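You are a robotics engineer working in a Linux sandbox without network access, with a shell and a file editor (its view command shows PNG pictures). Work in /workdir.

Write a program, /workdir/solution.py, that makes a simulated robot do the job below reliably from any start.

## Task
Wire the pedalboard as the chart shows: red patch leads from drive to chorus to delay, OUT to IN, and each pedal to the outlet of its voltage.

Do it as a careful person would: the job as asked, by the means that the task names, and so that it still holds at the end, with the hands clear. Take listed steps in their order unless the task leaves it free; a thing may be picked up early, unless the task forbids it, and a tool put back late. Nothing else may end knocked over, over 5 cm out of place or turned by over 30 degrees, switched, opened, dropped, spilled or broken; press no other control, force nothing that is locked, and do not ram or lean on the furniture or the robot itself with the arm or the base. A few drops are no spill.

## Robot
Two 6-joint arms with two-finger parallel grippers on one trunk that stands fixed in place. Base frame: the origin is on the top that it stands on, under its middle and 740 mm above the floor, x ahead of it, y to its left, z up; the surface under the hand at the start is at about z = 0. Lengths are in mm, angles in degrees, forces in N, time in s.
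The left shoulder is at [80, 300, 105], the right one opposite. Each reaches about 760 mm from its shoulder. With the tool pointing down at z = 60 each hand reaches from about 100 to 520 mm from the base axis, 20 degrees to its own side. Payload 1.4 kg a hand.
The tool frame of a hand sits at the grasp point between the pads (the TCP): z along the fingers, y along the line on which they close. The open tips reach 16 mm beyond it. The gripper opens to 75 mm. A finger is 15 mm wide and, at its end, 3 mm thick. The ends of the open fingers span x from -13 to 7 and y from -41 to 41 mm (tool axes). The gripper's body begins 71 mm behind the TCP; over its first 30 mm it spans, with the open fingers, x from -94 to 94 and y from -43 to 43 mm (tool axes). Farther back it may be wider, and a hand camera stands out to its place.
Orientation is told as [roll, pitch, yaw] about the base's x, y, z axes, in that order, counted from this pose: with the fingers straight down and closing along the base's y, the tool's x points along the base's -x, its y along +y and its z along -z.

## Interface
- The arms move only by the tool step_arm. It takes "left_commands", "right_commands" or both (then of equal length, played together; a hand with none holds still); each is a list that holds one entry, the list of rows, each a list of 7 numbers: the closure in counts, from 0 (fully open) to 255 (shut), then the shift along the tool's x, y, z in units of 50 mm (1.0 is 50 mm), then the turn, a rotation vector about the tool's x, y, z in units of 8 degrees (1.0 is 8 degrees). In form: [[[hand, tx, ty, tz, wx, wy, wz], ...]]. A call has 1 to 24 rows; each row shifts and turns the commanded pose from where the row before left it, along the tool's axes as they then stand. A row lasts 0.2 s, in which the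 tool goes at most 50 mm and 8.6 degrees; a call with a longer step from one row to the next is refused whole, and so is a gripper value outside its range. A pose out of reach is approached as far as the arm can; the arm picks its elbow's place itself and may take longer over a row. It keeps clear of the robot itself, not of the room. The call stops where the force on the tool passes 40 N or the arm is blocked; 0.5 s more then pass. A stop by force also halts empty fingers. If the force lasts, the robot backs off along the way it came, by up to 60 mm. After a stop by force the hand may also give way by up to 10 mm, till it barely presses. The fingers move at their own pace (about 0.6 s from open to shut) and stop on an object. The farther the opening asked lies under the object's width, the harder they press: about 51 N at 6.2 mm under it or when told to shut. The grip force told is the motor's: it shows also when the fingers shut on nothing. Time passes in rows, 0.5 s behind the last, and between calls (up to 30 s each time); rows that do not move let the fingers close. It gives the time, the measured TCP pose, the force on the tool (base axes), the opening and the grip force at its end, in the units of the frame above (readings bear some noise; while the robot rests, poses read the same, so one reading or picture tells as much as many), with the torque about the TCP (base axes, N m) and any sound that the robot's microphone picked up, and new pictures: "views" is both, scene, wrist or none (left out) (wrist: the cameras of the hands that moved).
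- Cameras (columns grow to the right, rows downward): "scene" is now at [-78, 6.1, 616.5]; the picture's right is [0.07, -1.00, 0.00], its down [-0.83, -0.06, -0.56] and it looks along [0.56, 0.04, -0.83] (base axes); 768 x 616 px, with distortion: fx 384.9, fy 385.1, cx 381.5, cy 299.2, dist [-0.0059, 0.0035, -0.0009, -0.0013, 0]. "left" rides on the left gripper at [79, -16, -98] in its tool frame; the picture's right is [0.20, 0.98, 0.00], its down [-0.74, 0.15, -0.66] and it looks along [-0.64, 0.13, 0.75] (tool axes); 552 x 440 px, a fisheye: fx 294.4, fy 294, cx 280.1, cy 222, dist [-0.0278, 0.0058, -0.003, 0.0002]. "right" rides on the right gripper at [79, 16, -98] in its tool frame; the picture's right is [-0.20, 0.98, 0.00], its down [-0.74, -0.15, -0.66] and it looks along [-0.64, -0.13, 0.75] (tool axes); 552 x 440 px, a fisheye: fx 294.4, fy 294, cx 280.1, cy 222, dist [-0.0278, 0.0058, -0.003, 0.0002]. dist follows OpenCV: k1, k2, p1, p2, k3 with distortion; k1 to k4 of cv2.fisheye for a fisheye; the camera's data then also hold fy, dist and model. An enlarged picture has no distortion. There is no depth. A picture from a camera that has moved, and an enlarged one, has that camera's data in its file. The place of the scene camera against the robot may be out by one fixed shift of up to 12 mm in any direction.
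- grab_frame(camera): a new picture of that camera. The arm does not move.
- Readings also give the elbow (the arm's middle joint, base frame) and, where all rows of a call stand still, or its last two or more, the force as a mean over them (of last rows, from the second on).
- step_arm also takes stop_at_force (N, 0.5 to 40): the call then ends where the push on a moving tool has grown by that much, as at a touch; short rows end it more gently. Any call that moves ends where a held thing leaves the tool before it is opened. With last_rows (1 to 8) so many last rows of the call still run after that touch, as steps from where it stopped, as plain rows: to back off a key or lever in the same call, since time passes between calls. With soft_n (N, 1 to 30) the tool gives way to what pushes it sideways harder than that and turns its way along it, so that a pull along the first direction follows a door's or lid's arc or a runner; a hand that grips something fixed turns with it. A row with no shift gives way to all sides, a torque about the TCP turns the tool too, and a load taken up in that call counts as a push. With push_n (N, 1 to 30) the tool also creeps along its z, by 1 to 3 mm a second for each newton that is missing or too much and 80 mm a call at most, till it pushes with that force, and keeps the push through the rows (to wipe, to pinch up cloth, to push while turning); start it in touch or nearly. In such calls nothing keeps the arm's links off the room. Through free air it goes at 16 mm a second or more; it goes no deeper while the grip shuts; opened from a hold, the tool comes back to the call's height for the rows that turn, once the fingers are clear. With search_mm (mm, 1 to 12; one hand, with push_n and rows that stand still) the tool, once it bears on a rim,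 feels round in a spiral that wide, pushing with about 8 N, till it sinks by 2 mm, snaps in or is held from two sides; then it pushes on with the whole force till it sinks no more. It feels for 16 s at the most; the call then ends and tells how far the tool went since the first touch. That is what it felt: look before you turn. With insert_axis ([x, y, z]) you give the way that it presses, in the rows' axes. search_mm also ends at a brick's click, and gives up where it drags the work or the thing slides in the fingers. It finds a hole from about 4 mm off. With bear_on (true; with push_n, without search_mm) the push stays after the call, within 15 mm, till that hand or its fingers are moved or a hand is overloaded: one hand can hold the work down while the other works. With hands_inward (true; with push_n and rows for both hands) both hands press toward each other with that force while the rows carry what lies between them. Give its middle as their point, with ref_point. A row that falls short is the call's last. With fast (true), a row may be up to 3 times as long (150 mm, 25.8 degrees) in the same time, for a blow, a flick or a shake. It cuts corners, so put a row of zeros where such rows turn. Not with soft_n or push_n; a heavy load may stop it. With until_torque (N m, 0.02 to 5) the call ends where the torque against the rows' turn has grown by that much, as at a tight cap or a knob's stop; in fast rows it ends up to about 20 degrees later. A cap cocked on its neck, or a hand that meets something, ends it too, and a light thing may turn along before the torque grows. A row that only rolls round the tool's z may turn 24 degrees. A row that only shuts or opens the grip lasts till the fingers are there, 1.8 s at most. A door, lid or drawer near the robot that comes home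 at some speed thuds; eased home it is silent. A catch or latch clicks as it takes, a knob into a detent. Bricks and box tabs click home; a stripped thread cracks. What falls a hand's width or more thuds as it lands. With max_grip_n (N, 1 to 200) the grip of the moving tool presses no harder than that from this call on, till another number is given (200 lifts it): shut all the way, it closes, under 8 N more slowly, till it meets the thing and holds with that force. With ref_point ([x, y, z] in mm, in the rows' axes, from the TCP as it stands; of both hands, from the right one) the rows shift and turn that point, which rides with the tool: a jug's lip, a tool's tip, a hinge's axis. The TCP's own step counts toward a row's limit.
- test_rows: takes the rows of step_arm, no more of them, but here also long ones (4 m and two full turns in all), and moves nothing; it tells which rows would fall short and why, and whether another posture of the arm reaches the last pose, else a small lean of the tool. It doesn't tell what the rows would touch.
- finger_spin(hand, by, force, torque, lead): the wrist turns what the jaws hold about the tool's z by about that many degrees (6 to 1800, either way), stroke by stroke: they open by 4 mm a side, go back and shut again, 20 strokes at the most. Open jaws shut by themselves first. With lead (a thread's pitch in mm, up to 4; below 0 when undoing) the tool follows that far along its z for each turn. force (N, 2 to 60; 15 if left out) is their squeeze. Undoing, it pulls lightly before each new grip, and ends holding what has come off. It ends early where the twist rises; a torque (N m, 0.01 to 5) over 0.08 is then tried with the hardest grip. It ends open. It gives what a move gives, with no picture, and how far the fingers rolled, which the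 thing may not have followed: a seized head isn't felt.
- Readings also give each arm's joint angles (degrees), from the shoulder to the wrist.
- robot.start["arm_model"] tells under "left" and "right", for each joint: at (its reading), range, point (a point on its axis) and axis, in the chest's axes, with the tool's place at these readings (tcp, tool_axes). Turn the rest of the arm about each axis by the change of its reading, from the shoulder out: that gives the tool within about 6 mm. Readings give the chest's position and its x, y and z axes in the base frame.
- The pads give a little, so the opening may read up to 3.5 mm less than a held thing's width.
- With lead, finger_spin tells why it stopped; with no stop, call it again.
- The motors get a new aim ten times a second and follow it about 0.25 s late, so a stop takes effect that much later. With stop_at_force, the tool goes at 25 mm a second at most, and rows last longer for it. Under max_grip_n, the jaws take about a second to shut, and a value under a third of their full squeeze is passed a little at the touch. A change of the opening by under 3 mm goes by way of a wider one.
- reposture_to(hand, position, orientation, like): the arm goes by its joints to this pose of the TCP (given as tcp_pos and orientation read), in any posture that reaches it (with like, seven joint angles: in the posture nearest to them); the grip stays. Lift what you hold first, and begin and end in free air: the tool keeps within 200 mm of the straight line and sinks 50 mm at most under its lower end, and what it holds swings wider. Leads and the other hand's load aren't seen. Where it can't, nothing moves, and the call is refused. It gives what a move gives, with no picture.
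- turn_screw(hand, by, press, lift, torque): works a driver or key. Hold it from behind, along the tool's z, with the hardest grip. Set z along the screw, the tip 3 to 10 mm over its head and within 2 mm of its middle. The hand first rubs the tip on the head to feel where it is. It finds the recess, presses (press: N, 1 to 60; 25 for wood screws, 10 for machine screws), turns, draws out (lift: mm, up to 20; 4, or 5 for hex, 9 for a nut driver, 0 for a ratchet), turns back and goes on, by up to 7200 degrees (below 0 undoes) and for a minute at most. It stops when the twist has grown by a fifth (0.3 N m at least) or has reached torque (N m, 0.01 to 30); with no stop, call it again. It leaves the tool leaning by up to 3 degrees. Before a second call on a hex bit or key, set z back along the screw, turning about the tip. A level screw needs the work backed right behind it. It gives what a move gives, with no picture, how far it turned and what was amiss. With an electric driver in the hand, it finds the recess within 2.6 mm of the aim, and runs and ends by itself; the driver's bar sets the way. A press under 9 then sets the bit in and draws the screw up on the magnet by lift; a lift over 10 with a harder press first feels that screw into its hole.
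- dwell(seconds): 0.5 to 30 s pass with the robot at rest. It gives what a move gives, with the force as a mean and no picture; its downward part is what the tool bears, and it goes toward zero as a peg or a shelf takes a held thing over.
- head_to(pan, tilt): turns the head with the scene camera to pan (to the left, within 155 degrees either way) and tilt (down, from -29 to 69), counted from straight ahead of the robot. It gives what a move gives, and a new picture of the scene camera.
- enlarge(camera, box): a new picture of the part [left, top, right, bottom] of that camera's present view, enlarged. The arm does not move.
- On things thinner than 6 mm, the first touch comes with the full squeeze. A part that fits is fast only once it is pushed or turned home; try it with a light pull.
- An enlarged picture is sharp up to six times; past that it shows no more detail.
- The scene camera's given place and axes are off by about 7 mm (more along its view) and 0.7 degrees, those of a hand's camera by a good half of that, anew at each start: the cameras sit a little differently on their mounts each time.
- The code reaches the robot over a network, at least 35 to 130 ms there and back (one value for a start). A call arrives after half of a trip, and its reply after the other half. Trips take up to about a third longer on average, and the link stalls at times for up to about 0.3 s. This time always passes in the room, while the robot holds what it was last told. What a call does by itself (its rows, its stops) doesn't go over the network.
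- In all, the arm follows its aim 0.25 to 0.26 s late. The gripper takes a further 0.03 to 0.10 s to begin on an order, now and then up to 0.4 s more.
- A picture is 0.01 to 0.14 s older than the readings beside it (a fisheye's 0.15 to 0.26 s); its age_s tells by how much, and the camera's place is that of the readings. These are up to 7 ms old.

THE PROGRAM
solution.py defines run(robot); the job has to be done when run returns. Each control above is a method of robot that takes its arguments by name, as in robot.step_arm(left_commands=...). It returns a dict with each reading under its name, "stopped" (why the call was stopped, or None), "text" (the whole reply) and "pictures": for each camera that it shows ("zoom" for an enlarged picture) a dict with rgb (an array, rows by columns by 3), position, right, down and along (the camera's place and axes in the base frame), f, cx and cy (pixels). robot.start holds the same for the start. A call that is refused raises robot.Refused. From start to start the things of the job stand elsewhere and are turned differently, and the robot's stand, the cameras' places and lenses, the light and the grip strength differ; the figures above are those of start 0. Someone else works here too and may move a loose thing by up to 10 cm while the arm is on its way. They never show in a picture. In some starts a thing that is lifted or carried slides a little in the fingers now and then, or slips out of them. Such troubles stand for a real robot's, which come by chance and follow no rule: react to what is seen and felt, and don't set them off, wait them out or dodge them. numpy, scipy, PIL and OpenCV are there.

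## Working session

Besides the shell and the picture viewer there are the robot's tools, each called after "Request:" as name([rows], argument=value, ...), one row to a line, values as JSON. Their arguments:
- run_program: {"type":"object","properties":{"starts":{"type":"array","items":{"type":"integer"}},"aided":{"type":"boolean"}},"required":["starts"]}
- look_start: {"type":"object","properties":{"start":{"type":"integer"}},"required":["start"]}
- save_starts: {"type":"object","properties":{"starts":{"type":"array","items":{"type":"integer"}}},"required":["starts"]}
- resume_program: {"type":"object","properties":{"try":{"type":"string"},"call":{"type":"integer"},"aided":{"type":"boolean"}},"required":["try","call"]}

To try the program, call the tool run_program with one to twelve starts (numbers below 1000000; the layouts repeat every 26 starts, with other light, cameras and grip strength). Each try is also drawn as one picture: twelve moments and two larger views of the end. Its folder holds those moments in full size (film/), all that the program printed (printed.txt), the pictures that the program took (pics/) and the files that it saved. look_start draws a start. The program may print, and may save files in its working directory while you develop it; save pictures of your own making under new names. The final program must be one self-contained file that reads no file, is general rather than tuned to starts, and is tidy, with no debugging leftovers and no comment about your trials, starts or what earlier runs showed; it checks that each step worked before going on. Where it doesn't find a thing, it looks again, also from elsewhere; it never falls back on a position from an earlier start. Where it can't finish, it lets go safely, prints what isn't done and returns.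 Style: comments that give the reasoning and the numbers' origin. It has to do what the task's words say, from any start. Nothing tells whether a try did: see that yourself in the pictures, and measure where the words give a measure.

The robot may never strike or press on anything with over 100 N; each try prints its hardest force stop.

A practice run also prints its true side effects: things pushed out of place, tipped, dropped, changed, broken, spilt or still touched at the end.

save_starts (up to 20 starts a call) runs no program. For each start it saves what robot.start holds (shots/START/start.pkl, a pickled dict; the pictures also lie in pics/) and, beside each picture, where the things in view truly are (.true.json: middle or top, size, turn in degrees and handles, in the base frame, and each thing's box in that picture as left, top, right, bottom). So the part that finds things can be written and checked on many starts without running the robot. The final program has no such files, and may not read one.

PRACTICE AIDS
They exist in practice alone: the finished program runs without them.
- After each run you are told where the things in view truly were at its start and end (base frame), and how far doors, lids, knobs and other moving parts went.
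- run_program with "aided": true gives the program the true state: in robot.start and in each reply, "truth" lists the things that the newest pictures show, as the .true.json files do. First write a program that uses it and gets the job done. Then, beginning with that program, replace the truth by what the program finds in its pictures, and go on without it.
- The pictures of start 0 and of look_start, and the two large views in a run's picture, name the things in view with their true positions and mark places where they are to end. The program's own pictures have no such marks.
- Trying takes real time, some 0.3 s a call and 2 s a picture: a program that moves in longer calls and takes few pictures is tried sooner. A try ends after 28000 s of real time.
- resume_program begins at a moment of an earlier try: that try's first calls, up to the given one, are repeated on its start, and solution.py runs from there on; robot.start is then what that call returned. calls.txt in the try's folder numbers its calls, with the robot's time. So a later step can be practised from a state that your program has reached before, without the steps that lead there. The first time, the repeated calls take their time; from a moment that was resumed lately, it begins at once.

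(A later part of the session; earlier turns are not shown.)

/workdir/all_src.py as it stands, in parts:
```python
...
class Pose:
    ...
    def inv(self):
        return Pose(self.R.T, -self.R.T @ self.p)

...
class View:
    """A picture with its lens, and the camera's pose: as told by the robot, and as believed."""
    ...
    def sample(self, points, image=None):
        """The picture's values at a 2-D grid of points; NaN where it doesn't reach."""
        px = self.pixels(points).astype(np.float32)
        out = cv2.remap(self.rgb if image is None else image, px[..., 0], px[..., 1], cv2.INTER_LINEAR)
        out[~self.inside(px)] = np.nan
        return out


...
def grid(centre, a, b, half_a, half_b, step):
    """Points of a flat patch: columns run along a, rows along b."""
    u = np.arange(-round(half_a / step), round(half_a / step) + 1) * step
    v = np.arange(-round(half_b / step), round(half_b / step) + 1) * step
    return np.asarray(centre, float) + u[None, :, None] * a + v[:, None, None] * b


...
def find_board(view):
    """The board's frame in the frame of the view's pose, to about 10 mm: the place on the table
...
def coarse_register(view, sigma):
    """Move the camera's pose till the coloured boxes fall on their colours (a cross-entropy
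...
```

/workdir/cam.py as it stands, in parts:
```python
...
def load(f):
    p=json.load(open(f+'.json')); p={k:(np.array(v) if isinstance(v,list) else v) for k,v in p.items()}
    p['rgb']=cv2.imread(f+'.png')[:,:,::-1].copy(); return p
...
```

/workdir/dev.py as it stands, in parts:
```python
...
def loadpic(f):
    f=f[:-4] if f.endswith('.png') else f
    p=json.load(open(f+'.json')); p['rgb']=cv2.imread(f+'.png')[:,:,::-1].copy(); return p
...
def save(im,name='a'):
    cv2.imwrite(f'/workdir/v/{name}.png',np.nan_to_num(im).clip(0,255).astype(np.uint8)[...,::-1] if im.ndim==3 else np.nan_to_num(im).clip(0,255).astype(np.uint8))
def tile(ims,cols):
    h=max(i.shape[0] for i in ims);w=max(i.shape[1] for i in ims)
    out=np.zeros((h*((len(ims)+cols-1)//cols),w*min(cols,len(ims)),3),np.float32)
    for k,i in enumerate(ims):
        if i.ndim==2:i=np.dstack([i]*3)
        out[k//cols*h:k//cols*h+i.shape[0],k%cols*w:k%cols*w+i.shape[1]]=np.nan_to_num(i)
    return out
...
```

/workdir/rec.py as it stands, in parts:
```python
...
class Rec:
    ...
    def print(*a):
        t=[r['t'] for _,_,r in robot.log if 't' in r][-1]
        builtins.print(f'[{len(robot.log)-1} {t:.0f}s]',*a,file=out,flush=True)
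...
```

```bash
cd /workdir; cat src/70_hand.py src/80_job.py; cat dev.py d2.py tops.py tl.py
```

```text
# ---------------------------------------------------------------------------------------------
# What a hand does with a plug
# ---------------------------------------------------------------------------------------------
HOVER = 24.0                                      # fingertips over the table for a close look: 10 above a plug
CARRY = 100.0                                     # a carried plug's height: above the knobs
FLEX = 0.3                                        # mm that the readings run ahead for each newton of push
MOUTH = np.array([0.0, 0.2, 0.45])                # a socket's axis, against where its dark disc shows


def grip_on(kind, s, pitch, reverse=False):
    """A lying plug's pose in tool axes, with the fingertips on the table s mm behind its tip."""
    tool = tool_pose([0, 0, 0], 180 * reverse, pitch)
    return tool.shifted(-tool(CORNER)).inv() @ plug_pose([s, 0, kind.radius], 0)


def opening_for(kind):
    return 2 * kind.radius + 10                   # 5 mm a side: twice the error after a close look


def raised(pose, z):
    return Pose(pose.R, [*pose.p[:2], z])


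def go(arm, *goals, **options):
    """A move through free air."""
    stopped = arm.move(*goals, **options)
    if stopped:
        raise Setback(f"the {arm.side} arm was stopped ({stopped})")
    miss = goals[-1].minus(arm.pose)
    if np.linalg.norm(miss[:3]) > 20 or np.linalg.norm(miss[3:]) > 8:
        arm.restart()
        raise Setback(f"the {arm.side} arm fell short")


def check_hold(arm, kind):
    """The pads give about 1.2 mm, so the opening reads that much under the plug's width."""
    if not -3.0 < arm.gap - 2 * kind.radius < 0.3:
        raise Setback(f"the {arm.side} hand doesn't hold the {kind.name} plug alone (opening {arm.gap:.1f})")


def close_look(arm, kind, guess, sigma):
    """The plug's pose in an enlarged picture of the hand camera."""
    view = arm.zoom(guess([0 * X, -kind.length * X]))
    plug, strength = fit_plug(view, kind, guess, sigma, arm.pose, arm.gap)
    print("   fit", round(strength, 2), guess.R.T @ (plug(-kind.back * X) - guess(-kind.back * X)), guess.R.T @ plug.minus(guess)[3:])
    note("fit", view=view.pose, kind=kind.name, guess=guess, plug=plug, tool=arm.pose, gap=arm.gap, sigma=sigma)
    if strength < 0.3:
        raise Setback(f"the {kind.name} plug isn't where it should be")
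    return plug


def pick(arm, end, held):
    """Take a lying plug, so that it has the pose `held` in tool axes, and lift it."""
    kind = end.kind
    arm.opening = opening_for(kind)
    tool = end.seen.pose @ held.inv()
    go(arm, tool.shifted(CARRY * Z), tool.shifted(HOVER * Z), speed=45, rest=2)
    plug = close_look(arm, kind, end.seen.pose, [5, 5, 2, 1.5, 6])
    middle = plug(-(kind.pin + kind.body / 2) * X)
    tool = Lying(kind, middle, heading(plug.R[:, 0])).pose.shifted((middle[2] - kind.radius) * Z) @ held.inv()
    # Aim 1 mm into the table: the soft joints then rest the fingertips on it with a few newtons.
    go(arm, tool.shifted(HOVER * Z), tool.shifted(-Z), speed=12, free=False)
    print("   down", arm.pose.minus(tool), arm.force)
    end.stirred = end.mate.stirred = True
    arm.grip(0)
    check_hold(arm, kind)
    go(arm, tool.shifted(25 * Z), tool.shifted(CARRY * Z), speed=25, rest=0)
    print("   gap", arm.gap)
    check_hold(arm, kind)


def let_go(arm, kind, rise=CARRY):
    """Open just enough and rise straight up."""
    arm.grip(2 * kind.radius + 8)
    tool = arm.pose
    arm.move(tool.shifted(20 * Z), raised(tool, max(tool.p[2] + 25, rise + 20)), speed=30, rest=0)


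def lay(arm, end, held, spot):
    """Put the held plug down at a spot, without a drop."""
    tool = spot.pose @ held.inv()
    go(arm, tool.shifted(0.6 * CARRY * Z), speed=25, rest=0)
    check_hold(arm, end.kind)
    arm.move(tool.shifted(10 * Z), tool, speed=15, free=False)
    let_go(arm, end.kind)
    end.seen = spot


def insert(bench, arm, end, socket, held, via=()):
    """Carry the held plug to a socket and push it home, steering by the hand camera."""
    kind, mouth = end.kind, Pose(p=SOCKETS[socket] + MOUTH)
    error = np.zeros(6)                           # the plug's true pose against the arm's model of it

    def tool_at(depth, aside=np.zeros(3)):
        return mouth.shifted(depth * X + aside).nudged(-error) @ held.inv()

    def felt():
        """The tip's place against the socket's mouth, by the readings."""
        return (arm.pose @ held).p + error[:3] - mouth.p

    def seen(learn=False):
        """The same by the camera, which also brings the error up to date."""
        tool = bench.sight(arm)
        if tool is None:
            raise Setback("the hand camera doesn't find the board")
        if learn and np.linalg.norm(tool.p - arm.pose.p) < 8:
            arm.learn(tool @ arm.mount)
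        error[:] = (tool @ held).minus(arm.pose @ held)
        print("   tip", (tool @ held).minus(mouth), arm.force, arm.gap)
        return felt()

    def pushing(depth, force, speed, aside=np.zeros(3)):
        return arm.rows_through(tool_at(depth + FLEX * force, aside), speed=speed, push=(force * X, held.p))

    front = tool_at(-18)
    go(arm, *[plug @ held.inv() for plug in via], front.shifted((CARRY - SOCKET_Z) * Z), front, speed=35, rest=2)
    check_hold(arm, kind)
    held = arm.pose.inv() @ close_look(arm, kind, arm.pose @ held, [3.5, 0.8, 2, 4, 1.5])
    seen(learn=True)
    aside = np.zeros(3)
    for attempt in range(6):
        go(arm, tool_at(-13, aside), tool_at(-4, aside), speed=6)
        miss = felt() * [0, 1, 1]
        print("   before", felt())
        if np.linalg.norm(miss) < 2.0:
            arm.play(pushing(3.5, 2, 3) + arm.still(2))
            print("   entered", felt())
            if felt()[0] > 3:
                break
            arm.move(tool_at(-4), free=False)
            seen()
        else:
            aside -= 0.8 * miss                   # the same approach ends the same way, so aim off
    else:
        raise Setback(f"the {kind.name} plug doesn't enter {socket}")
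    depth = felt()[0]
    for force in kind.forces:
        rows = pushing(depth - 1, force, 4) + pushing(kind.home + 1, force, 2.2) + arm.still(1)
        stopped = arm.play(rows)
        print("   pushed", force, felt(), arm.force, arm.heard, stopped)
        arm.play(pushing(min(felt()[0] - FLEX * force, kind.home), 0, 4) + arm.still(1))
        depth = seen()[0]
        if depth > kind.home - 1.5:
            break
    end.socket, end.seen = socket, None
    let_go(arm, kind)


# ---------------------------------------------------------------------------------------------
# Planning
# ---------------------------------------------------------------------------------------------
# The chart: patch leads from OUT to IN; the supply's outlets are 12 V, 18 V and 9 V from the left,
# and drive, chorus and delay take 9 V, 12 V and 18 V.
CHART = [(PATCH, ("drive", OUT), ("chorus", IN)), (PATCH, ("chorus", OUT), ("delay", IN)),
         (BARREL, ("supply", 2), ("drive", POWER)), (BARREL, ("supply", 0), ("chorus", POWER)),
         (BARREL, ("supply", 1), ("delay", POWER))]
NEVER = 1000.0


def strain(arm, *tools):
    """What the poses cost an arm: nothing well within its joints' ranges, NEVER beyond them."""
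    q, worst = None, 0.0
    for tool in tools:
        q = arm.joints_for(tool, q)
        if q is None or arm.chain.slack(q) < 4:
            return NEVER
        worst = max(worst, 1 - arm.chain.slack(q) / 15)
    return 2 * worst


def crowding(things, lying, s, reverse):
    """How much lies where the two fingers come down beside a plug, from 0 to 1."""
    r = lying.kind.radius
    along, aside = np.meshgrid(s + (1 if reverse else -1) * np.arange(-3, 17.0), np.arange(r + 2.5, r + 11))
    return max(things[cells(lying.at(along) + side * aside[..., None] * way_of(lying.yaw + 90))].mean()
               for side in (-1, 1))


def grips(bench, end, things):
    """The ways to take a lying plug: cost, arm, the plug's pose in tool axes, and whether it can
    go into a socket when held so."""
    kind, ways = end.kind, []
    for reverse, pitch in itertools.product((False, True), (20, 30, 40, 8)):
        options = []
        for s in kind.grips:
            s -= 11 * reverse                     # the pads reach about that far ahead of their corners
            held = grip_on(kind, s, pitch, reverse)
            room = bench.room(end.seen.pose @ held.inv(), opening_for(kind))
            options.append((NEVER if room < 1.5 else 25 * crowding(things, end.seen, s, reverse)
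                            + max(0, 8 - room) / 2 + 0.1 * len(options), held))
        cost, held = min(options, key=lambda option: option[0])
        tool = end.seen.pose @ held.inv()
        for arm in bench.arms if cost < NEVER else []:
            total = cost + abs(pitch - 20) / 12 + strain(arm, tool, tool.shifted(CARRY * Z))
            if total < NEVER:
                ways.append((total + 3 * end.failed.count((arm, reverse)), arm, held, reverse))
    return ways


def socket_strain(arm, kind, socket, held):
    tool = Pose(p=SOCKETS[socket]) @ held.inv()
    return strain(arm, tool.shifted(kind.home * X), tool.shifted([-22, 0, CARRY - SOCKET_Z]))


def best_spot(bench, end, socket, arm, held, things):
    """Where an arm can lay a plug so that a hand that serves the socket takes it easily: cost, spot."""
    kind = end.kind
    usual = grip_on(kind, kind.grips[0], 20)
    takers = [a for a in bench.arms if min(socket_strain(a, kind, socket, grip_on(kind, kind.grips[0], pitch))
                                           for pitch in (20, 30)) < NEVER]
    free = cv2.distanceTransform((np.maximum(things, bench.overhead.maps["hidden"]) < 0.5).astype(np.uint8), cv2.DIST_L2, 3)
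    spots = []
    for x, y, yaw in itertools.product(range(-70, -300, -20), range(-400, 300, 20), range(-80, 81, 20)):
        spot = Lying(kind, (x, y), yaw)
        boot = spot.at(kind.length)
        span = np.linalg.norm(boot - (SOCKETS[end.mate.socket][:2] - [45, 0] if end.mate.socket else
                                      end.mate.seen.middle if end.mate.seen else boot))
        cost = (max(0, 32 - free[cells(spot.at(np.linspace(0, kind.length, 5)))].min()) / 4
                + np.linalg.norm(spot.middle - end.seen.middle) / 200 + turn_between(yaw, end.seen.yaw) / 60
                + max(0, span / kind.cable - 0.7) * 40)
        spots.append((cost, spot))
    spots.sort(key=lambda option: option[0])
    best = NEVER, None
    for cost, spot in spots:
        if cost >= best[0]:
            break
        tool = spot.pose @ held.inv()
        if not arm.may_reach(tool) or not any(a.may_reach(spot.pose @ usual.inv(), 25) for a in takers):
            continue
        cost += strain(arm, tool, tool.shifted(CARRY * Z)) + NEVER * (bench.room(tool, opening_for(kind)) < 15)
        # The cable's spring may turn the plug when it is let go.
        cost += min(max(strain(a, Lying(kind, spot.middle, spot.yaw + d).pose @ usual.inv()) for d in (-25, 25))
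                    for a in takers)
        best = min(best, (cost, spot), key=lambda option: option[0])
    return best


def tasks(bench):
    """The pairs of loose end and socket that the chart's first open connection allows."""
    for kind, *sockets in CHART:
        done = [bench.filled[s] for s in sockets if s in bench.filled]
        if len(done) == 1:
            return [(done[0].mate, s) for s in sockets if s not in bench.filled]
        if not done:
            return [(end, sockets[0]) for end in bench.ends if end.kind is kind and not end.socket and not end.mate.socket]
    return []


def step(bench):
    options = []
    for end, socket in tasks(bench):
        if end.seen is None:
            continue
        things = bench.clutter(end)
        extra = 0.0
        if not end.mate.socket:
            extra = np.linalg.norm(end.seen.middle - SOCKETS[socket][:2]) / 100 if end.kind is PATCH else -end.seen.middle[1] / 100
            if end.kind is PATCH and end.mate.seen:
                extra += 5 * ((end.mate.seen.middle - end.seen.middle) @ way_of(end.seen.yaw + 90) > 0)
        for cost, arm, held, reverse in grips(bench, end, things):
            direct = NEVER if reverse else socket_strain(arm, end.kind, socket, held)
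            options.append((cost + extra + min(direct, 6), end, socket, arm, held, reverse, direct < NEVER, things))
    if not options:
        raise Setback("no plug can be taken")
    options.sort(key=lambda option: option[0])
    for cost, end, socket, arm, held, reverse, direct, things in options:
        spot = None if direct else best_spot(bench, end, socket, arm, held, things)[1]
        if direct or spot:
            break
    else:
        raise Setback("no spot")
    print("STEP", bench.ends.index(end), end.seen.middle, round(end.seen.yaw), socket, arm.side, "cost", round(cost, 1), "pitch", round(np.degrees(np.arcsin(held.R[2, 0]))), "reverse", reverse,
          "direct" if direct else ("lay", spot.middle, spot.yaw))
    try:
        pick(arm, end, held)
        if direct:
            via = []
            if end.kind is PATCH and not end.mate.socket:
                via = [Pose(p=SOCKETS[socket] + [-50, -110, 40])]
            insert(bench, arm, end, socket, held, via)
        else:
            lay(arm, end, held, spot)
    except Setback as setback:
        print("SETBACK", repr(setback))
        end.failed.append((arm, reverse))
        if arm.opening == 0 and arm.gap > 3 and arm.pose(CORNER)[2] > 10:
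            tool = arm.pose
            tool = tool.shifted(min(0, -80 - (tool @ held).p[0]) * X)
            arm.move(tool, tool.shifted(-tool(CORNER)[2] * Z), speed=20, free=False)
        let_go(arm, end.kind)


def run(robot):
    bench = Bench(robot)
    bench.look()
    for arm in bench.arms:
        bench.calibrate(arm)
        arm.park()
    for _ in range(STEPS):
        if not tasks(bench):
            break
        note("look", bench=bench)
        try:
            step(bench)
        except Setback as setback:
            print("SETBACK", setback)
            break
        bench.look()
    note("look", bench=bench)
import glob, pickle, json, sys, os
_src=''.join(open(f).read() for f in sorted(glob.glob('/workdir/src/*.py')))
open('/workdir/all_src.py','w').write(_src)
exec(compile(_src,'/workdir/all_src.py','exec'))
np.set_printoptions(precision=2,suppress=True,linewidth=220)
def loadpic(f):
    f=f[:-4] if f.endswith('.png') else f
    p=json.load(open(f+'.json')); p['rgb']=cv2.imread(f+'.png')[:,:,::-1].copy(); return p
_r=open('/workdir/rec.py').read();exec(_r[:_r.index('class Rec')]);loadlog=_loadlog
def V(p):
    if 'rgb' not in p: p=dict(p,rgb=cv2.imread(p['file'])[:,:,::-1].copy())
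    return View(p)
def save(im,name='a'):
    cv2.imwrite(f'/workdir/v/{name}.png',np.nan_to_num(im).clip(0,255).astype(np.uint8)[...,::-1] if im.ndim==3 else np.nan_to_num(im).clip(0,255).astype(np.uint8))
def tile(ims,cols):
    h=max(i.shape[0] for i in ims);w=max(i.shape[1] for i in ims)
    out=np.zeros((h*((len(ims)+cols-1)//cols),w*min(cols,len(ims)),3),np.float32)
    for k,i in enumerate(ims):
        if i.ndim==2:i=np.dstack([i]*3)
        out[k//cols*h:k//cols*h+i.shape[0],k%cols*w:k%cols*w+i.shape[1]]=np.nan_to_num(i)
    return out
def toolpose(r,h): return Pose(Rotation.from_euler('xyz',r[h+'_orientation'],degrees=True).as_matrix()@DOWN,r[h+'_tcp_pos'])
def draw_plug(v,kind,pose,tool=None,gap=0,col=(0,255,0),im=None):
    im=v.rgb.copy() if im is None else im
    pts,_,_=outline(kind,pose.inv()(v.pose.p))
    hid=behind_fingers((tool.inv()@pose)(pts),tool.inv()(v.pose.p),gap) if tool is not None else np.zeros(len(pts),bool)
    for p,hh in zip(v.pixels(pose(pts)),hid): cv2.circle(im,tuple(int(round(x)) for x in p),1,(0,0,255) if hh else col,-1)
    return im
def commands(log,h):
    "commanded pose after each call"
    cmd=toolpose(log[0][2],h); out={}
    for i,(n,k,r) in enumerate(log):
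        if n=='step_arm' and h+'_commands' in k:
            for row in k[h+'_commands'][0]: cmd=cmd@Pose(turn(np.array(row[4:])*8),np.array(row[1:4])*50)
            out[i]=cmd
            if r['stopped']: cmd=toolpose(r,h)
    return out
def notes(run): return pickle.load(open(glob.glob(f'/workdir/runs/{run}*')[0]+'/notes.pkl','rb'))
def note(*a,**k): pass
def pic(log,i):
    p=log[i][2]['pictures']; return V(next(iter(p.values())))
def labels_of(log):
    i=[i for i,l in enumerate(log) if l[0]=='head_to'][0]
    s=pic(log,i); B=find_board(s); s.pose=B.inv()@s.told; coarse_register(s,[12]*3+[.8]*3)
    zs=[pic(log,i+k) for k in (1,2,3)]
    for z in zs: z.pose=s.pose
    register(zs[:2],HOLES,[10]*3+[.5]*3,(8,3)); return print_marks(zs[:2]),zs
def look_of(run,n):
    log=loadlog(run); k=[k for w,i,k in notes(run) if w=='look' and i==n][0]
    vs=[pic(log,j) for j in [i for i in range(n+1) if log[i][0]=='enlarge' and log[i][1]['camera']=='scene'][-3:]]
    for v in vs: v.pose=Pose(*k['scene'])
    return Overhead(vs),vs,k
from dev import *
def scene_of(run):
    log=loadlog(run); pic=lambda i,c: V(log[i][2]['pictures'][c])
    s=pic(3,'scene'); B=find_board(s); s.pose=B.inv()@s.told; coarse_register(s,[12]*3+[.8]*3)
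    zs=[pic(i,'zoom') for i in (4,5,6)]
    for z in zs: z.pose=s.pose
    register(zs[:2],HOLES,[10]*3+[.5]*3,(8,3)); s.pose=zs[2].pose=zs[0].pose
    return s,zs
def mosaic(views,step=1.0,z=3):
    g=grid([-40,-90,z],-Y,-X,440,300,step); out=np.full(g.shape,np.nan,np.float32)
    for v in views[::-1]:
        im=v.sample(g); ok=~np.isnan(im[...,0]); out[ok]=im[ok]
    return out
def show_top(o,plugs=(),lines=(),crop=None,mask=False):
    im=np.ascontiguousarray(o.rgb.copy())
    if mask: im=np.ascontiguousarray(np.dstack([255*o.maps['red'],255*o.maps['black'],160*o.maps['hidden']]))
    P=lambda p:tuple(int(v) for v in cells(p)[::-1])
    for k,l in enumerate(lines):
        if l is not None:
            for p in l: cv2.circle(im,P(p),1,[(0,255,255),(255,0,255),(255,255,0),(255,255,255),(80,160,255)][k%5],-1)
    for p in plugs:
        cv2.line(im,P(p.at(0.)),P(p.at(p.kind.length)),(0,255,0),1); cv2.circle(im,P(p.at(0.)),2,(0,255,0),-1)
    im=np.ascontiguousarray(im[::-1,::-1])
    for p in plugs:
        c=P(p.at(-8.)); cv2.putText(im,'%.2f'%p.score,(im.shape[1]-c[0],im.shape[0]-c[1]),0,.4,(255,255,255),1)
    return im
from dev import *
d=glob.glob(f'runs/{sys.argv[1]}*')[0]; fs=sorted(glob.glob(d+'/top_*.jpg'),key=lambda f:int(f.split('_')[-1][:-4]))
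if len(sys.argv)>2: fs=[f for f in fs if str(int(f.split('_')[-1][:-4])) in sys.argv[2:]]
ims=[]
for f in fs:
    im=cv2.imread(f)[:,:,::-1][90:590,130:900].copy(); cv2.putText(im,f.split('_')[-1][:-4],(5,20),0,.7,(255,255,255),2); ims.append(im if len(fs)<=4 else cv2.resize(im,None,fx=.68,fy=.68,interpolation=cv2.INTER_AREA))
save(tile(ims,min(len(fs),2 if len(fs)<=4 else 3)))
from dev import *
run=sys.argv[1]; log=loadlog(run)
for i in map(int,sys.argv[2:]):
    n,k,r=log[i]; h='left' if 'left_commands' in k else 'right'
    print(i,n,len(k.get(h+'_commands',[[]])[0]),[l for l in r['text'].split('\n') if not l.startswith(('right','chest','head','left'))], r.get(h+'_joint angles'), r.get(h+'_tcp_pos'),r.get(h+'_orientation'))
```

View /workdir/start0/pics/000_scene.png

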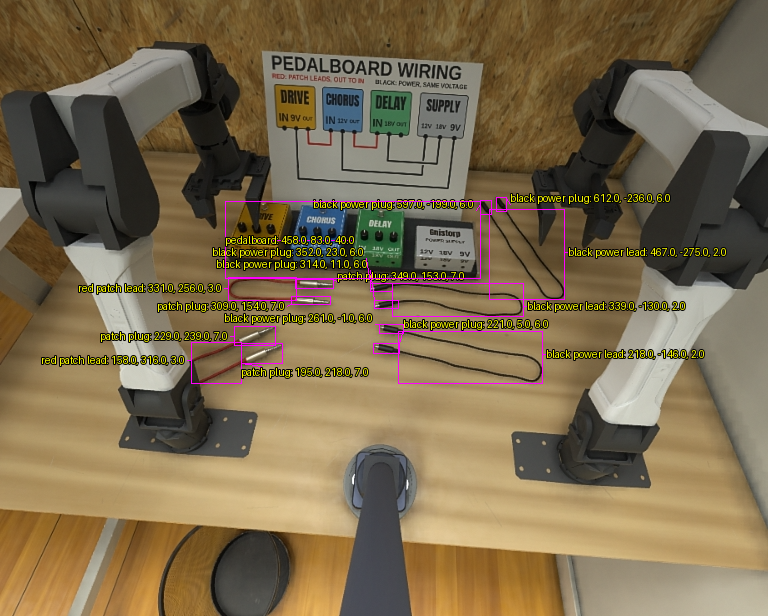

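```bash
cd /workdir; ls runs shots v; cat t8.py; ls runs/014*; ls shots/3; python -c "
import json;d=json.load(open('shots/3/pics/000_scene.true.json'));print(json.dumps(d)[:3500])"
```

```text
runs:
003_start0
004_start0
005_start0
006_start0
007_start0
008_start0
009_start0
010_start0
011_start0
012_start26
012_start27
012_start28
012_start29
012_start30
012_start31
012_start32
012_start33
012_start34
012_start35
012_start36
012_start37
013_start34
014_start27
014_start34

shots:
0
1
10
11
12
13
14
15
16
17
18
19
2
20
21
22
23
24
25
26
27
28
3
4
5
6
7
8
9

v:
a.png
b.png
ims.pkl
m0.png
m1.png
m2.png
m3.png
poses.pkl
from d2 import *
import time
ims=[]
def leads(kind,n):
    ends=[End(kind) for _ in range(2*n)]
    for k,e in enumerate(ends): e.mate=ends[k^1]
    return ends
for n in range(26,38):
    s,zs=scene_of(f'012_start{n}'); t=time.time(); o=Overhead(zs+[s]); t1=time.time()
    allp=[];lines=[]
    for kind,m in ((PATCH,2),(BARREL,3)):
        ends=leads(kind,m); identify(o,ends,{})
        print(n,kind.name,np.array([p.score for p in o.plugs(kind)]),[ (round(np.linalg.norm(e.seen.middle-e.mate.seen.middle)),len(e.cable)*5,len(e.mate.cable)*5) if e.seen and e.mate.seen else None for e in ends[::2]],end=' ')
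        allp+=[e.seen for e in ends if e.seen]; lines+=[e.cable for e in ends[::2]]
    print('   t',round(time.time()-t1,2))
    ims.append(show_top(o,allp,lines)[100:,100:900])
save(tile([ims[i] for i in (4,8,9,11)],2))
runs/014_start27:
calls.txt
film
film.png
log.pkl
notes.pkl
out.txt
pics
printed.txt
solution.py
top_035.jpg
top_059.jpg
top_083.jpg
top_107.jpg
top_119.jpg
top_132.jpg
top_139.jpg
top_147.jpg
top_154.jpg
top_162.jpg
top_175.jpg
top_188.jpg
top_196.jpg
top_209.jpg
top_222.jpg
top_235.jpg
top_248.jpg

runs/014_start34:
calls.txt
film
film.png
log.pkl
notes.pkl
out.txt
pics
printed.txt
solution.py
top_035.jpg
top_057.jpg
top_079.jpg
top_101.jpg
top_123.jpg
top_150.jpg
top_164.jpg
top_190.jpg
top_223.jpg
top_249.jpg
pics
start.pkl
{"time_s": 0.0, "things": [{"name": "red patch lead", "centre": [266.0, 319.0, 3.0], "corners": [[254.0, 373.0, 2.0], [239.0, 254.0, 7.0], [279.0, 249.0, 7.0], [284.0, 370.0, 2.0]], "top_z": 7.0, "box": [174, 388, 239, 413]}, {"name": "patch plug", "centre": [275.0, 214.0, 7.0], "size": [14.0, 14.0, 74.0], "yaw": -52.0, "tilt": 90, "foot_top_z": [0.0, 14.0], "box": [239, 387, 275, 393]}, {"name": "patch plug", "centre": [235.0, 219.0, 7.0], "size": [14.0, 14.0, 74.0], "yaw": -60.0, "tilt": 90, "foot_top_z": [0.0, 14.0], "box": [233, 405, 271, 412]}, {"name": "red patch lead", "centre": [199.0, 187.0, 3.0], "corners": [[185.0, 239.0, 2.0], [159.0, 225.0, 2.0], [213.0, 118.0, 7.0], [248.0, 136.0, 7.0]], "top_z": 7.0, "box": [235, 397, 302, 451]}, {"name": "patch plug", "centre": [265.0, 105.0, 7.0], "size": [14.0, 14.0, 74.0], "yaw": -18.0, "tilt": 90, "foot_top_z": [0.0, 14.0], "box": [293, 379, 326, 399]}, {"name": "patch plug", "centre": [229.0, 87.0, 7.0], "size": [14.0, 14.0, 74.0], "yaw": -26.0, "tilt": 90, "foot_top_z": [0.0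, 14.0], "box": [301, 394, 335, 415]}, {"name": "black power lead", "centre": [217.0, -224.0, 2.0], "corners": [[223.0, -94.0, 5.0], [179.0, -332.0, 2.0], [211.0, -339.0, 2.0], [262.0, -102.0, 5.0]], "top_z": 5.0, "box": [407, 379, 527, 409]}, {"name": "black power plug", "centre": [227.0, -74.0, 6.0], "size": [11.0, 11.0, 46.0], "yaw": -4.0, "tilt": 90, "foot_top_z": [0.0, 11.0], "box": [386, 393, 407, 400]}, {"name": "black power plug", "centre": [266.0, -82.0, 6.0], "size": [11.0, 11.0, 46.0], "yaw": 0.0, "tilt": 90, "foot_top_z": [0.0, 11.0], "box": [387, 377, 408, 383]}, {"name": "black power lead", "centre": [348.0, -148.0, 2.0], "corners": [[369.0, -20.0, 5.0], [329.0, -19.0, 5.0], [331.0, -261.0, 2.0], [363.0, -262.0, 2.0]], "top_z": 5.0, "box": [366, 333, 471, 358]}, {"name": "black power plug", "centre": [329.0, 2.0, 6.0], "size": [11.0, 11.0, 46.0], "yaw": 7.0, "tilt": 90, "foot_top_z": [0.0, 11.0], "box": [347, 355, 367, 361]}, {"name": "black power plug", "centre": [369.0, 1.0, 6.0], "size": [11.0, 11.0, 46.0], "yaw": 10.0, "tilt": 90, "foot_top_z": [0.0, 11.0], "box": [346, 341, 366, 347]}, {"name": "black power lead", "centre": [472.0, -224.0, 28.0], "corners": [[380.0, -192.0, 59.0], [372.0, -231.0, 27.0], [581.0, -271.0, 5.0], [597.0, -233.0, 5.0]], "top_z": 71.0, "box": [426, 272, 457, 329]}, {"name": "black power plug", "centre": [616.0, -242.0, 6.0], "size": [11.0, 11.0, 46.0], "yaw": 53.0, "tilt": 90, "foot_top_z": [0.0, 11.0], "box": [431, 262, 436, 272]}, {"name": "black power plug", "centre": [600.0, -279.0, 6.0], "size": [11.0, 11.0, 46.0], "yaw": 65.0, "tilt": 90, "foot_top_z": [0.0, 11.0], "box": [445, 264, 450, 275]}, {"name": "pedalboard", "centre": [465.0, 8.0, 40.0], "size": [502.0, 142.0, 79.0], "yaw": -91.0, "tilt": 0, "foot_top_z": [0.0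, 79.0], "box": [243, 281, 456, 343]}]}
```

```bash
cd /workdir; cat > m26.py <<'E'
from dev import *
ims=[]
for n in range(26):
    s=View(loadpic(f'shots/{n}/pics/000_scene.png')); B=find_board(s); s.pose=B.inv()@s.told; coarse_register(s,[12]*3+[.8]*3)
    g=grid([-20,-70,3],-Y,-X,440,270,1.7); im=np.nan_to_num(s.sample(g)); cv2.putText(im,str(n),(5,22),0,.8,(255,255,255),2); ims.append(im)
save(tile(ims[:12],3),'a'); save(tile(ims[12:],3),'b')
E
python m26.py
```

```text
(no output)
```

View /workdir/v/a.png

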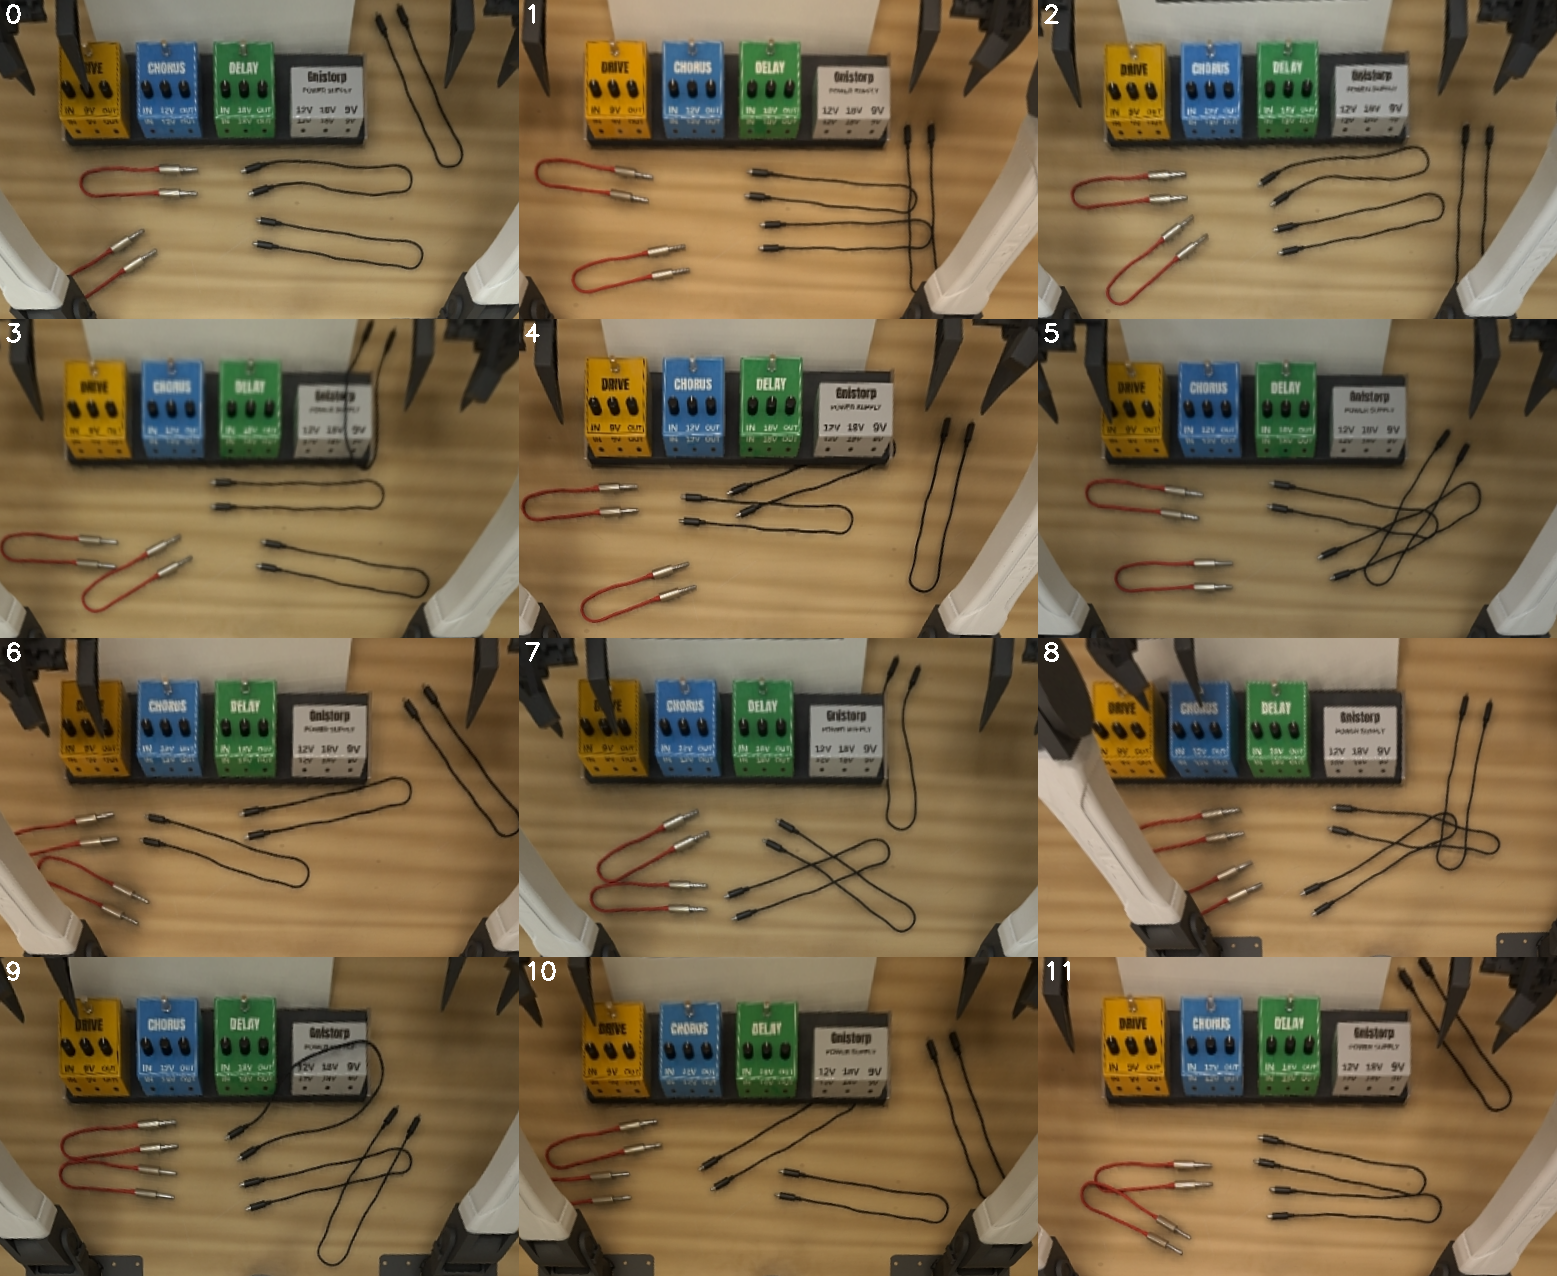

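View /workdir/v/b.png

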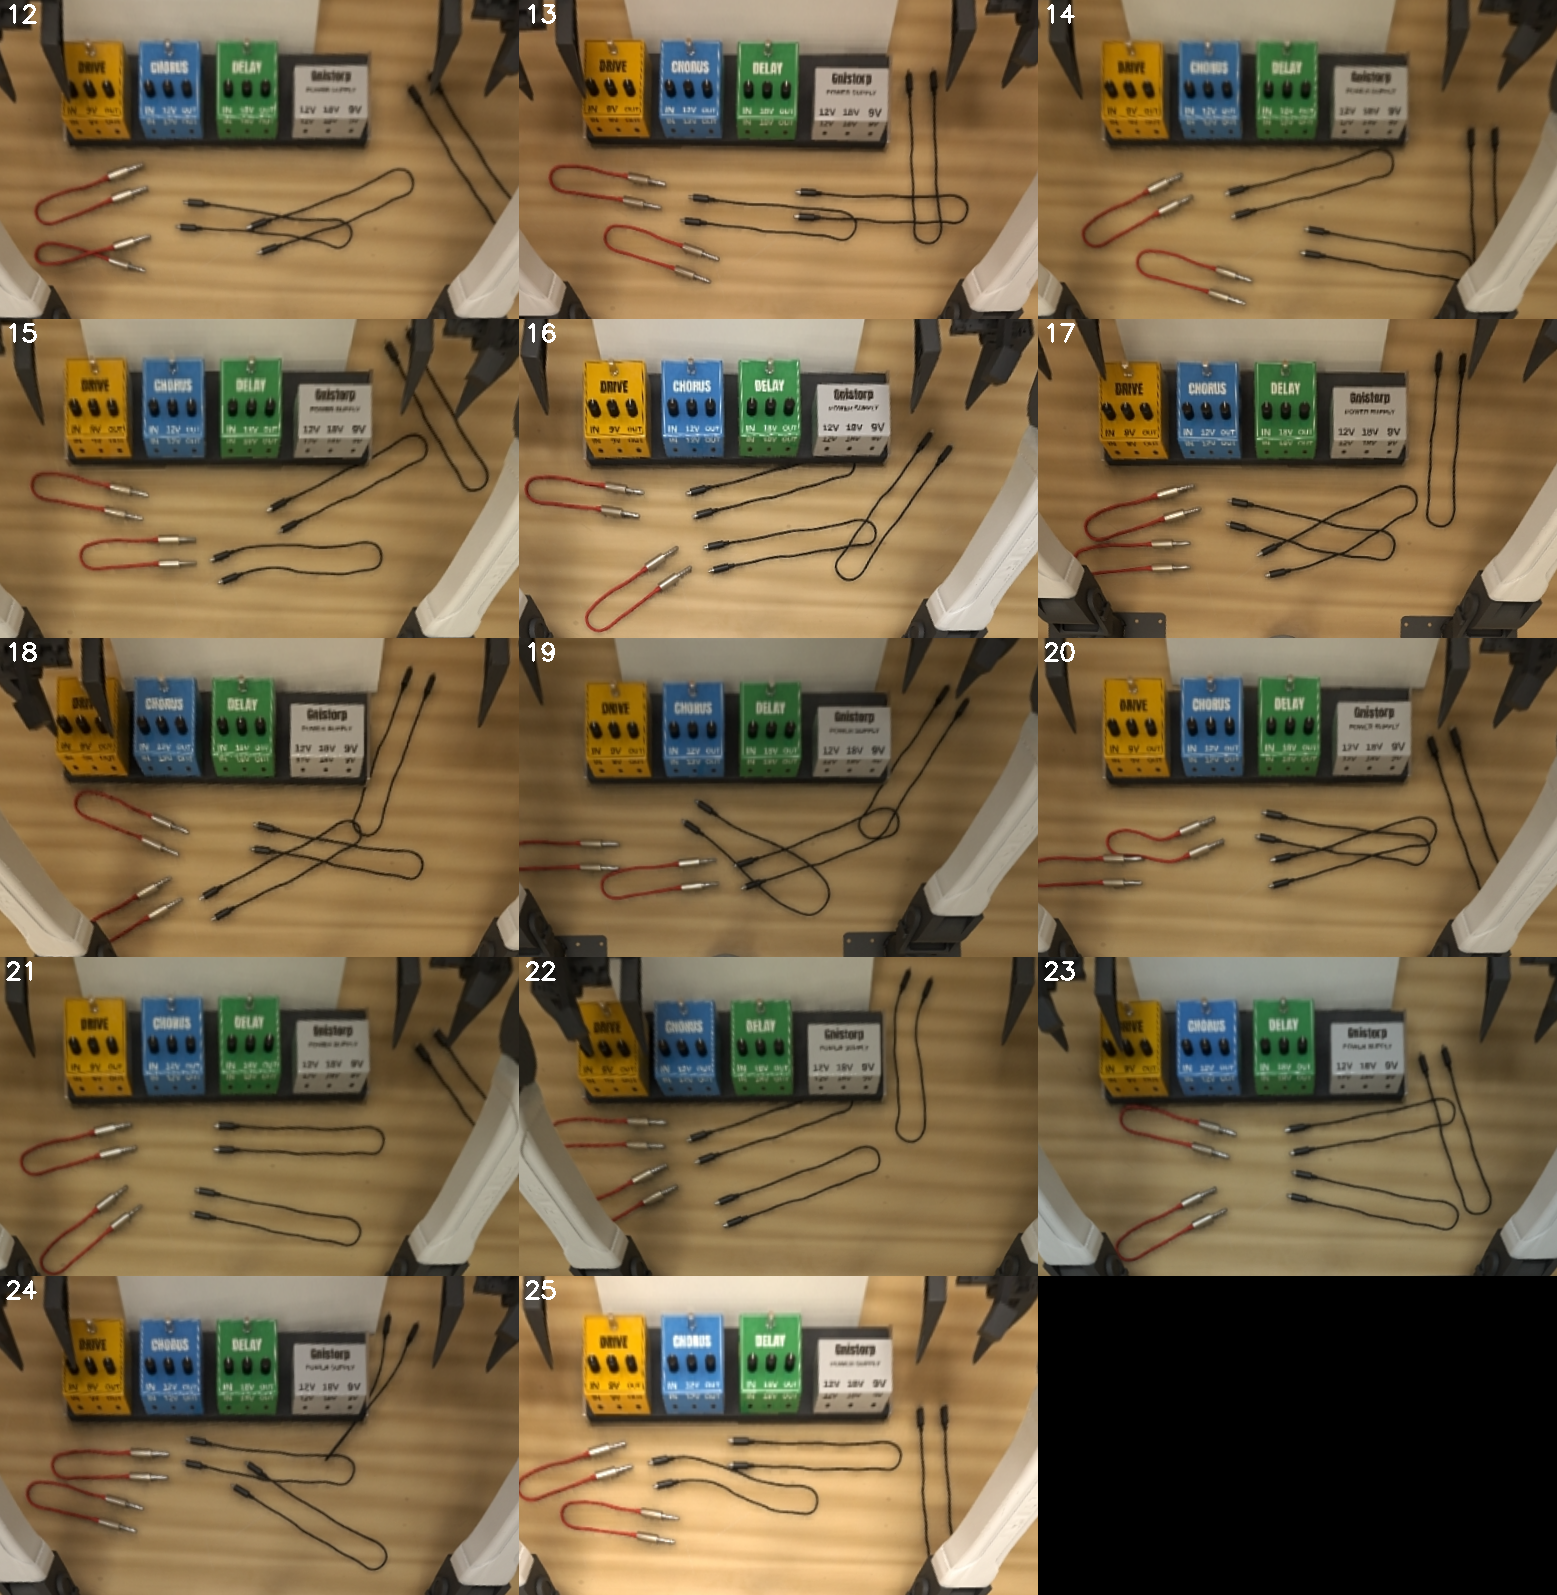

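```bash
cd /workdir; python tops.py 014_start34; grep "STEP\|SETB\|look" runs/014_start34/out.txt; which gcc cc g++ clang; python -c "import numba" ; pip list 2>/dev/null | head -40; ls -la --time-style=full-iso runs/014*/ | head -30
```

```text
[35 42s] look base [-346.5 -217.3] 0.5 [0.98, 0.97, 1.01, 0.99, 1.0, 1.0, 1.0, 1.0, 1.0, 1.0]
[35 42s] STEP 1 [-47.5  74.3] -83 ('drive', 2) left cost 1.3 pitch 20 reverse False direct
[57 76s] look base [-346.5 -217.4] 0.5 [1.01, None, 1.01, 0.96, 1.0, 1.0, 1.0, 1.0, 1.0, 1.0]
[57 76s] STEP 0 [-108.8   35.9] -65 ('chorus', 0) left cost 1.1 pitch 20 reverse False direct
[79 111s] look base [-346.5 -217.4] 0.5 [None, None, 1.01, 0.96, 1.0, 1.0, 1.0, 1.0, 1.0, 1.0]
[79 111s] STEP 2 [-149.5   49.7] -70 ('chorus', 2) left cost 2.6 pitch 20 reverse False direct
[101 148s] look base [-346.5 -217.4] 0.5 [None, None, None, 0.98, 1.0, 1.0, 1.0, 1.0, 1.0, 1.0]
[101 148s] STEP 3 [-116.3  -95.9] -71 ('delay', 0) left cost 0.0 pitch 20 reverse False direct
[123 185s] look base [-346.5 -217.4] 0.5 [None, None, None, None, 1.0, 1.0, 1.0, 1.0, 1.0, 1.0]
[123 185s] STEP 5 [-172.8  -96.2] 115 ('supply', 2) right cost 1.1 pitch 20 reverse False direct
[150 226s] look base [-346.6 -217.3] 0.5 [None, None, None, None, 1.0, None, 1.0, 1.0, 1.0, 1.0]
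[150 226s] STEP 4 [-210.7 -105. ] 124 ('drive', 1) right cost 6.0 pitch 20 reverse False ('lay', array([-130., -100.]), 20.0)
[164 253s] look base [-346.6 -217.3] 0.5 [None, None, None, None, 1.0, None, 1.0, 1.0, 1.0, 1.0]
[164 253s] STEP 4 [-123.5  -71.6] 54 ('drive', 1) left cost 1.1 pitch 20 reverse False direct
[190 291s] look base [-346.6 -217.4] 0.5 [None, None, None, None, None, None, 1.0, 0.98, None, None]
[190 291s] STEP 6 [ -37.4 -275.2] -54 ('supply', 0) left cost 3.9 pitch 20 reverse False direct
[216 329s] SETBACK Setback("the hand camera doesn't find the board")
[223 337s] look base [-355.  -208.8] -0.6 [None, None, None, None, None, None, None, 0.84, 1.0, 0.95]
[223 337s] STEP 8 [-120.5 -136.1] 5 ('supply', 0) left cost 1.4 pitch 20 reverse False direct
[249 370s] look base [-355.1 -208.6] -0.6 [None, None, None, None, None, None, 0.81, None, None, 0.94]
[249 370s] SETBACK no plug can be taken
[249 370s] look base [-355.1 -208.6] -0.6 [None, None, None, None, None, None, 0.81, None, None, 0.94]
runs/014_start27/:
total 4084
drwxr-xr-x  4 agent agent    4096 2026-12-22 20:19:27.188892768 +0000 .
drwxr-xr-x 26 agent agent    4096 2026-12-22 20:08:51.468865955 +0000 ..
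-rw-r--r--  1 agent agent    4981 1970-01-01 00:00:00.000000000 +0000 calls.txt
drwxr-xr-x  2 agent agent    4096 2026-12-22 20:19:27.124892766 +0000 film
-rw-r--r--  1 agent agent 1411186 1970-01-01 00:00:00.000000000 +0000 film.png
-rw-r--r--  1 agent agent  432883 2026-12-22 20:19:10.842884635 +0000 log.pkl
-rw-r--r--  1 agent agent   18170 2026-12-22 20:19:10.847480618 +0000 notes.pkl
-rw-r--r--  1 agent agent    8523 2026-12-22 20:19:10.836954051 +0000 out.txt
drwxr-xr-x  2 agent agent   12288 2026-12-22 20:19:07.250167175 +0000 pics
-rw-r--r--  1 agent agent       0 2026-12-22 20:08:51.860865971 +0000 printed.txt
-rw-r--r--  1 agent agent   71829 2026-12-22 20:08:51.475823139 +0000 solution.py
-rw-r--r--  1 agent agent  129851 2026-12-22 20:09:47.751769541 +0000 top_035.jpg
-rw-r--r--  1 agent agent  128760 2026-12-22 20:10:42.529242791 +0000 top_059.jpg
-rw-r--r--  1 agent agent  127003 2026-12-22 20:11:39.655405961 +0000 top_083.jpg
-rw-r--r--  1 agent agent  126533 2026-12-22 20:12:47.849195547 +0000 top_107.jpg
-rw-r--r--  1 agent agent  126686 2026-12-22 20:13:33.079353118 +0000 top_119.jpg
-rw-r--r--  1 agent agent  125743 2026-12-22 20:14:31.727816966 +0000 top_132.jpg
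-rw-r--r--  1 agent agent  125531 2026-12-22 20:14:45.744880898 +0000 top_139.jpg
-rw-r--r--  1 agent agent  125449 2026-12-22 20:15:05.524991020 +0000 top_147.jpg
-rw-r--r--  1 agent agent  127695 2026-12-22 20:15:23.659048251 +0000 top_154.jpg
-rw-r--r--  1 agent agent  127011 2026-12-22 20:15:43.163349861 +0000 top_162.jpg
-rw-r--r--  1 agent agent  127118 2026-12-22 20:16:19.573792204 +0000 top_175.jpg
-rw-r--r--  1 agent agent  127808 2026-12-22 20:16:51.428091548 +0000 top_188.jpg
-rw-r--r--  1 agent agent  127277 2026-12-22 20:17:07.506817338 +0000 top_196.jpg
-rw-r--r--  1 agent agent  126739 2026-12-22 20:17:36.042568009 +0000 top_209.jpg
-rw-r--r--  1 agent agent  126438 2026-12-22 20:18:09.712470141 +0000 top_222.jpg
-rw-r--r--  1 agent agent  127009 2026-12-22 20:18:38.214800508 +0000 top_235.jpg
-rw-r--r--  1 agent agent  126227 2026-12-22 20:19:10.836954051 +0000 top_248.jpgwhich: no gcc in (/usr/local/sbin:/usr/local/bin:/usr/sbin:/usr/bin:/sbin:/bin)
which: no cc in (/usr/local/sbin:/usr/local/bin:/usr/sbin:/usr/bin:/sbin:/bin)
which: no g++ in (/usr/local/sbin:/usr/local/bin:/usr/sbin:/usr/bin:/sbin:/bin)
which: no clang in (/usr/local/sbin:/usr/local/bin:/usr/sbin:/usr/bin:/sbin:/bin)
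Traceback (most recent call last):
  File "<string>", line 1, in <module>
    import numba
ModuleNotFoundError: No module named 'numba'
```

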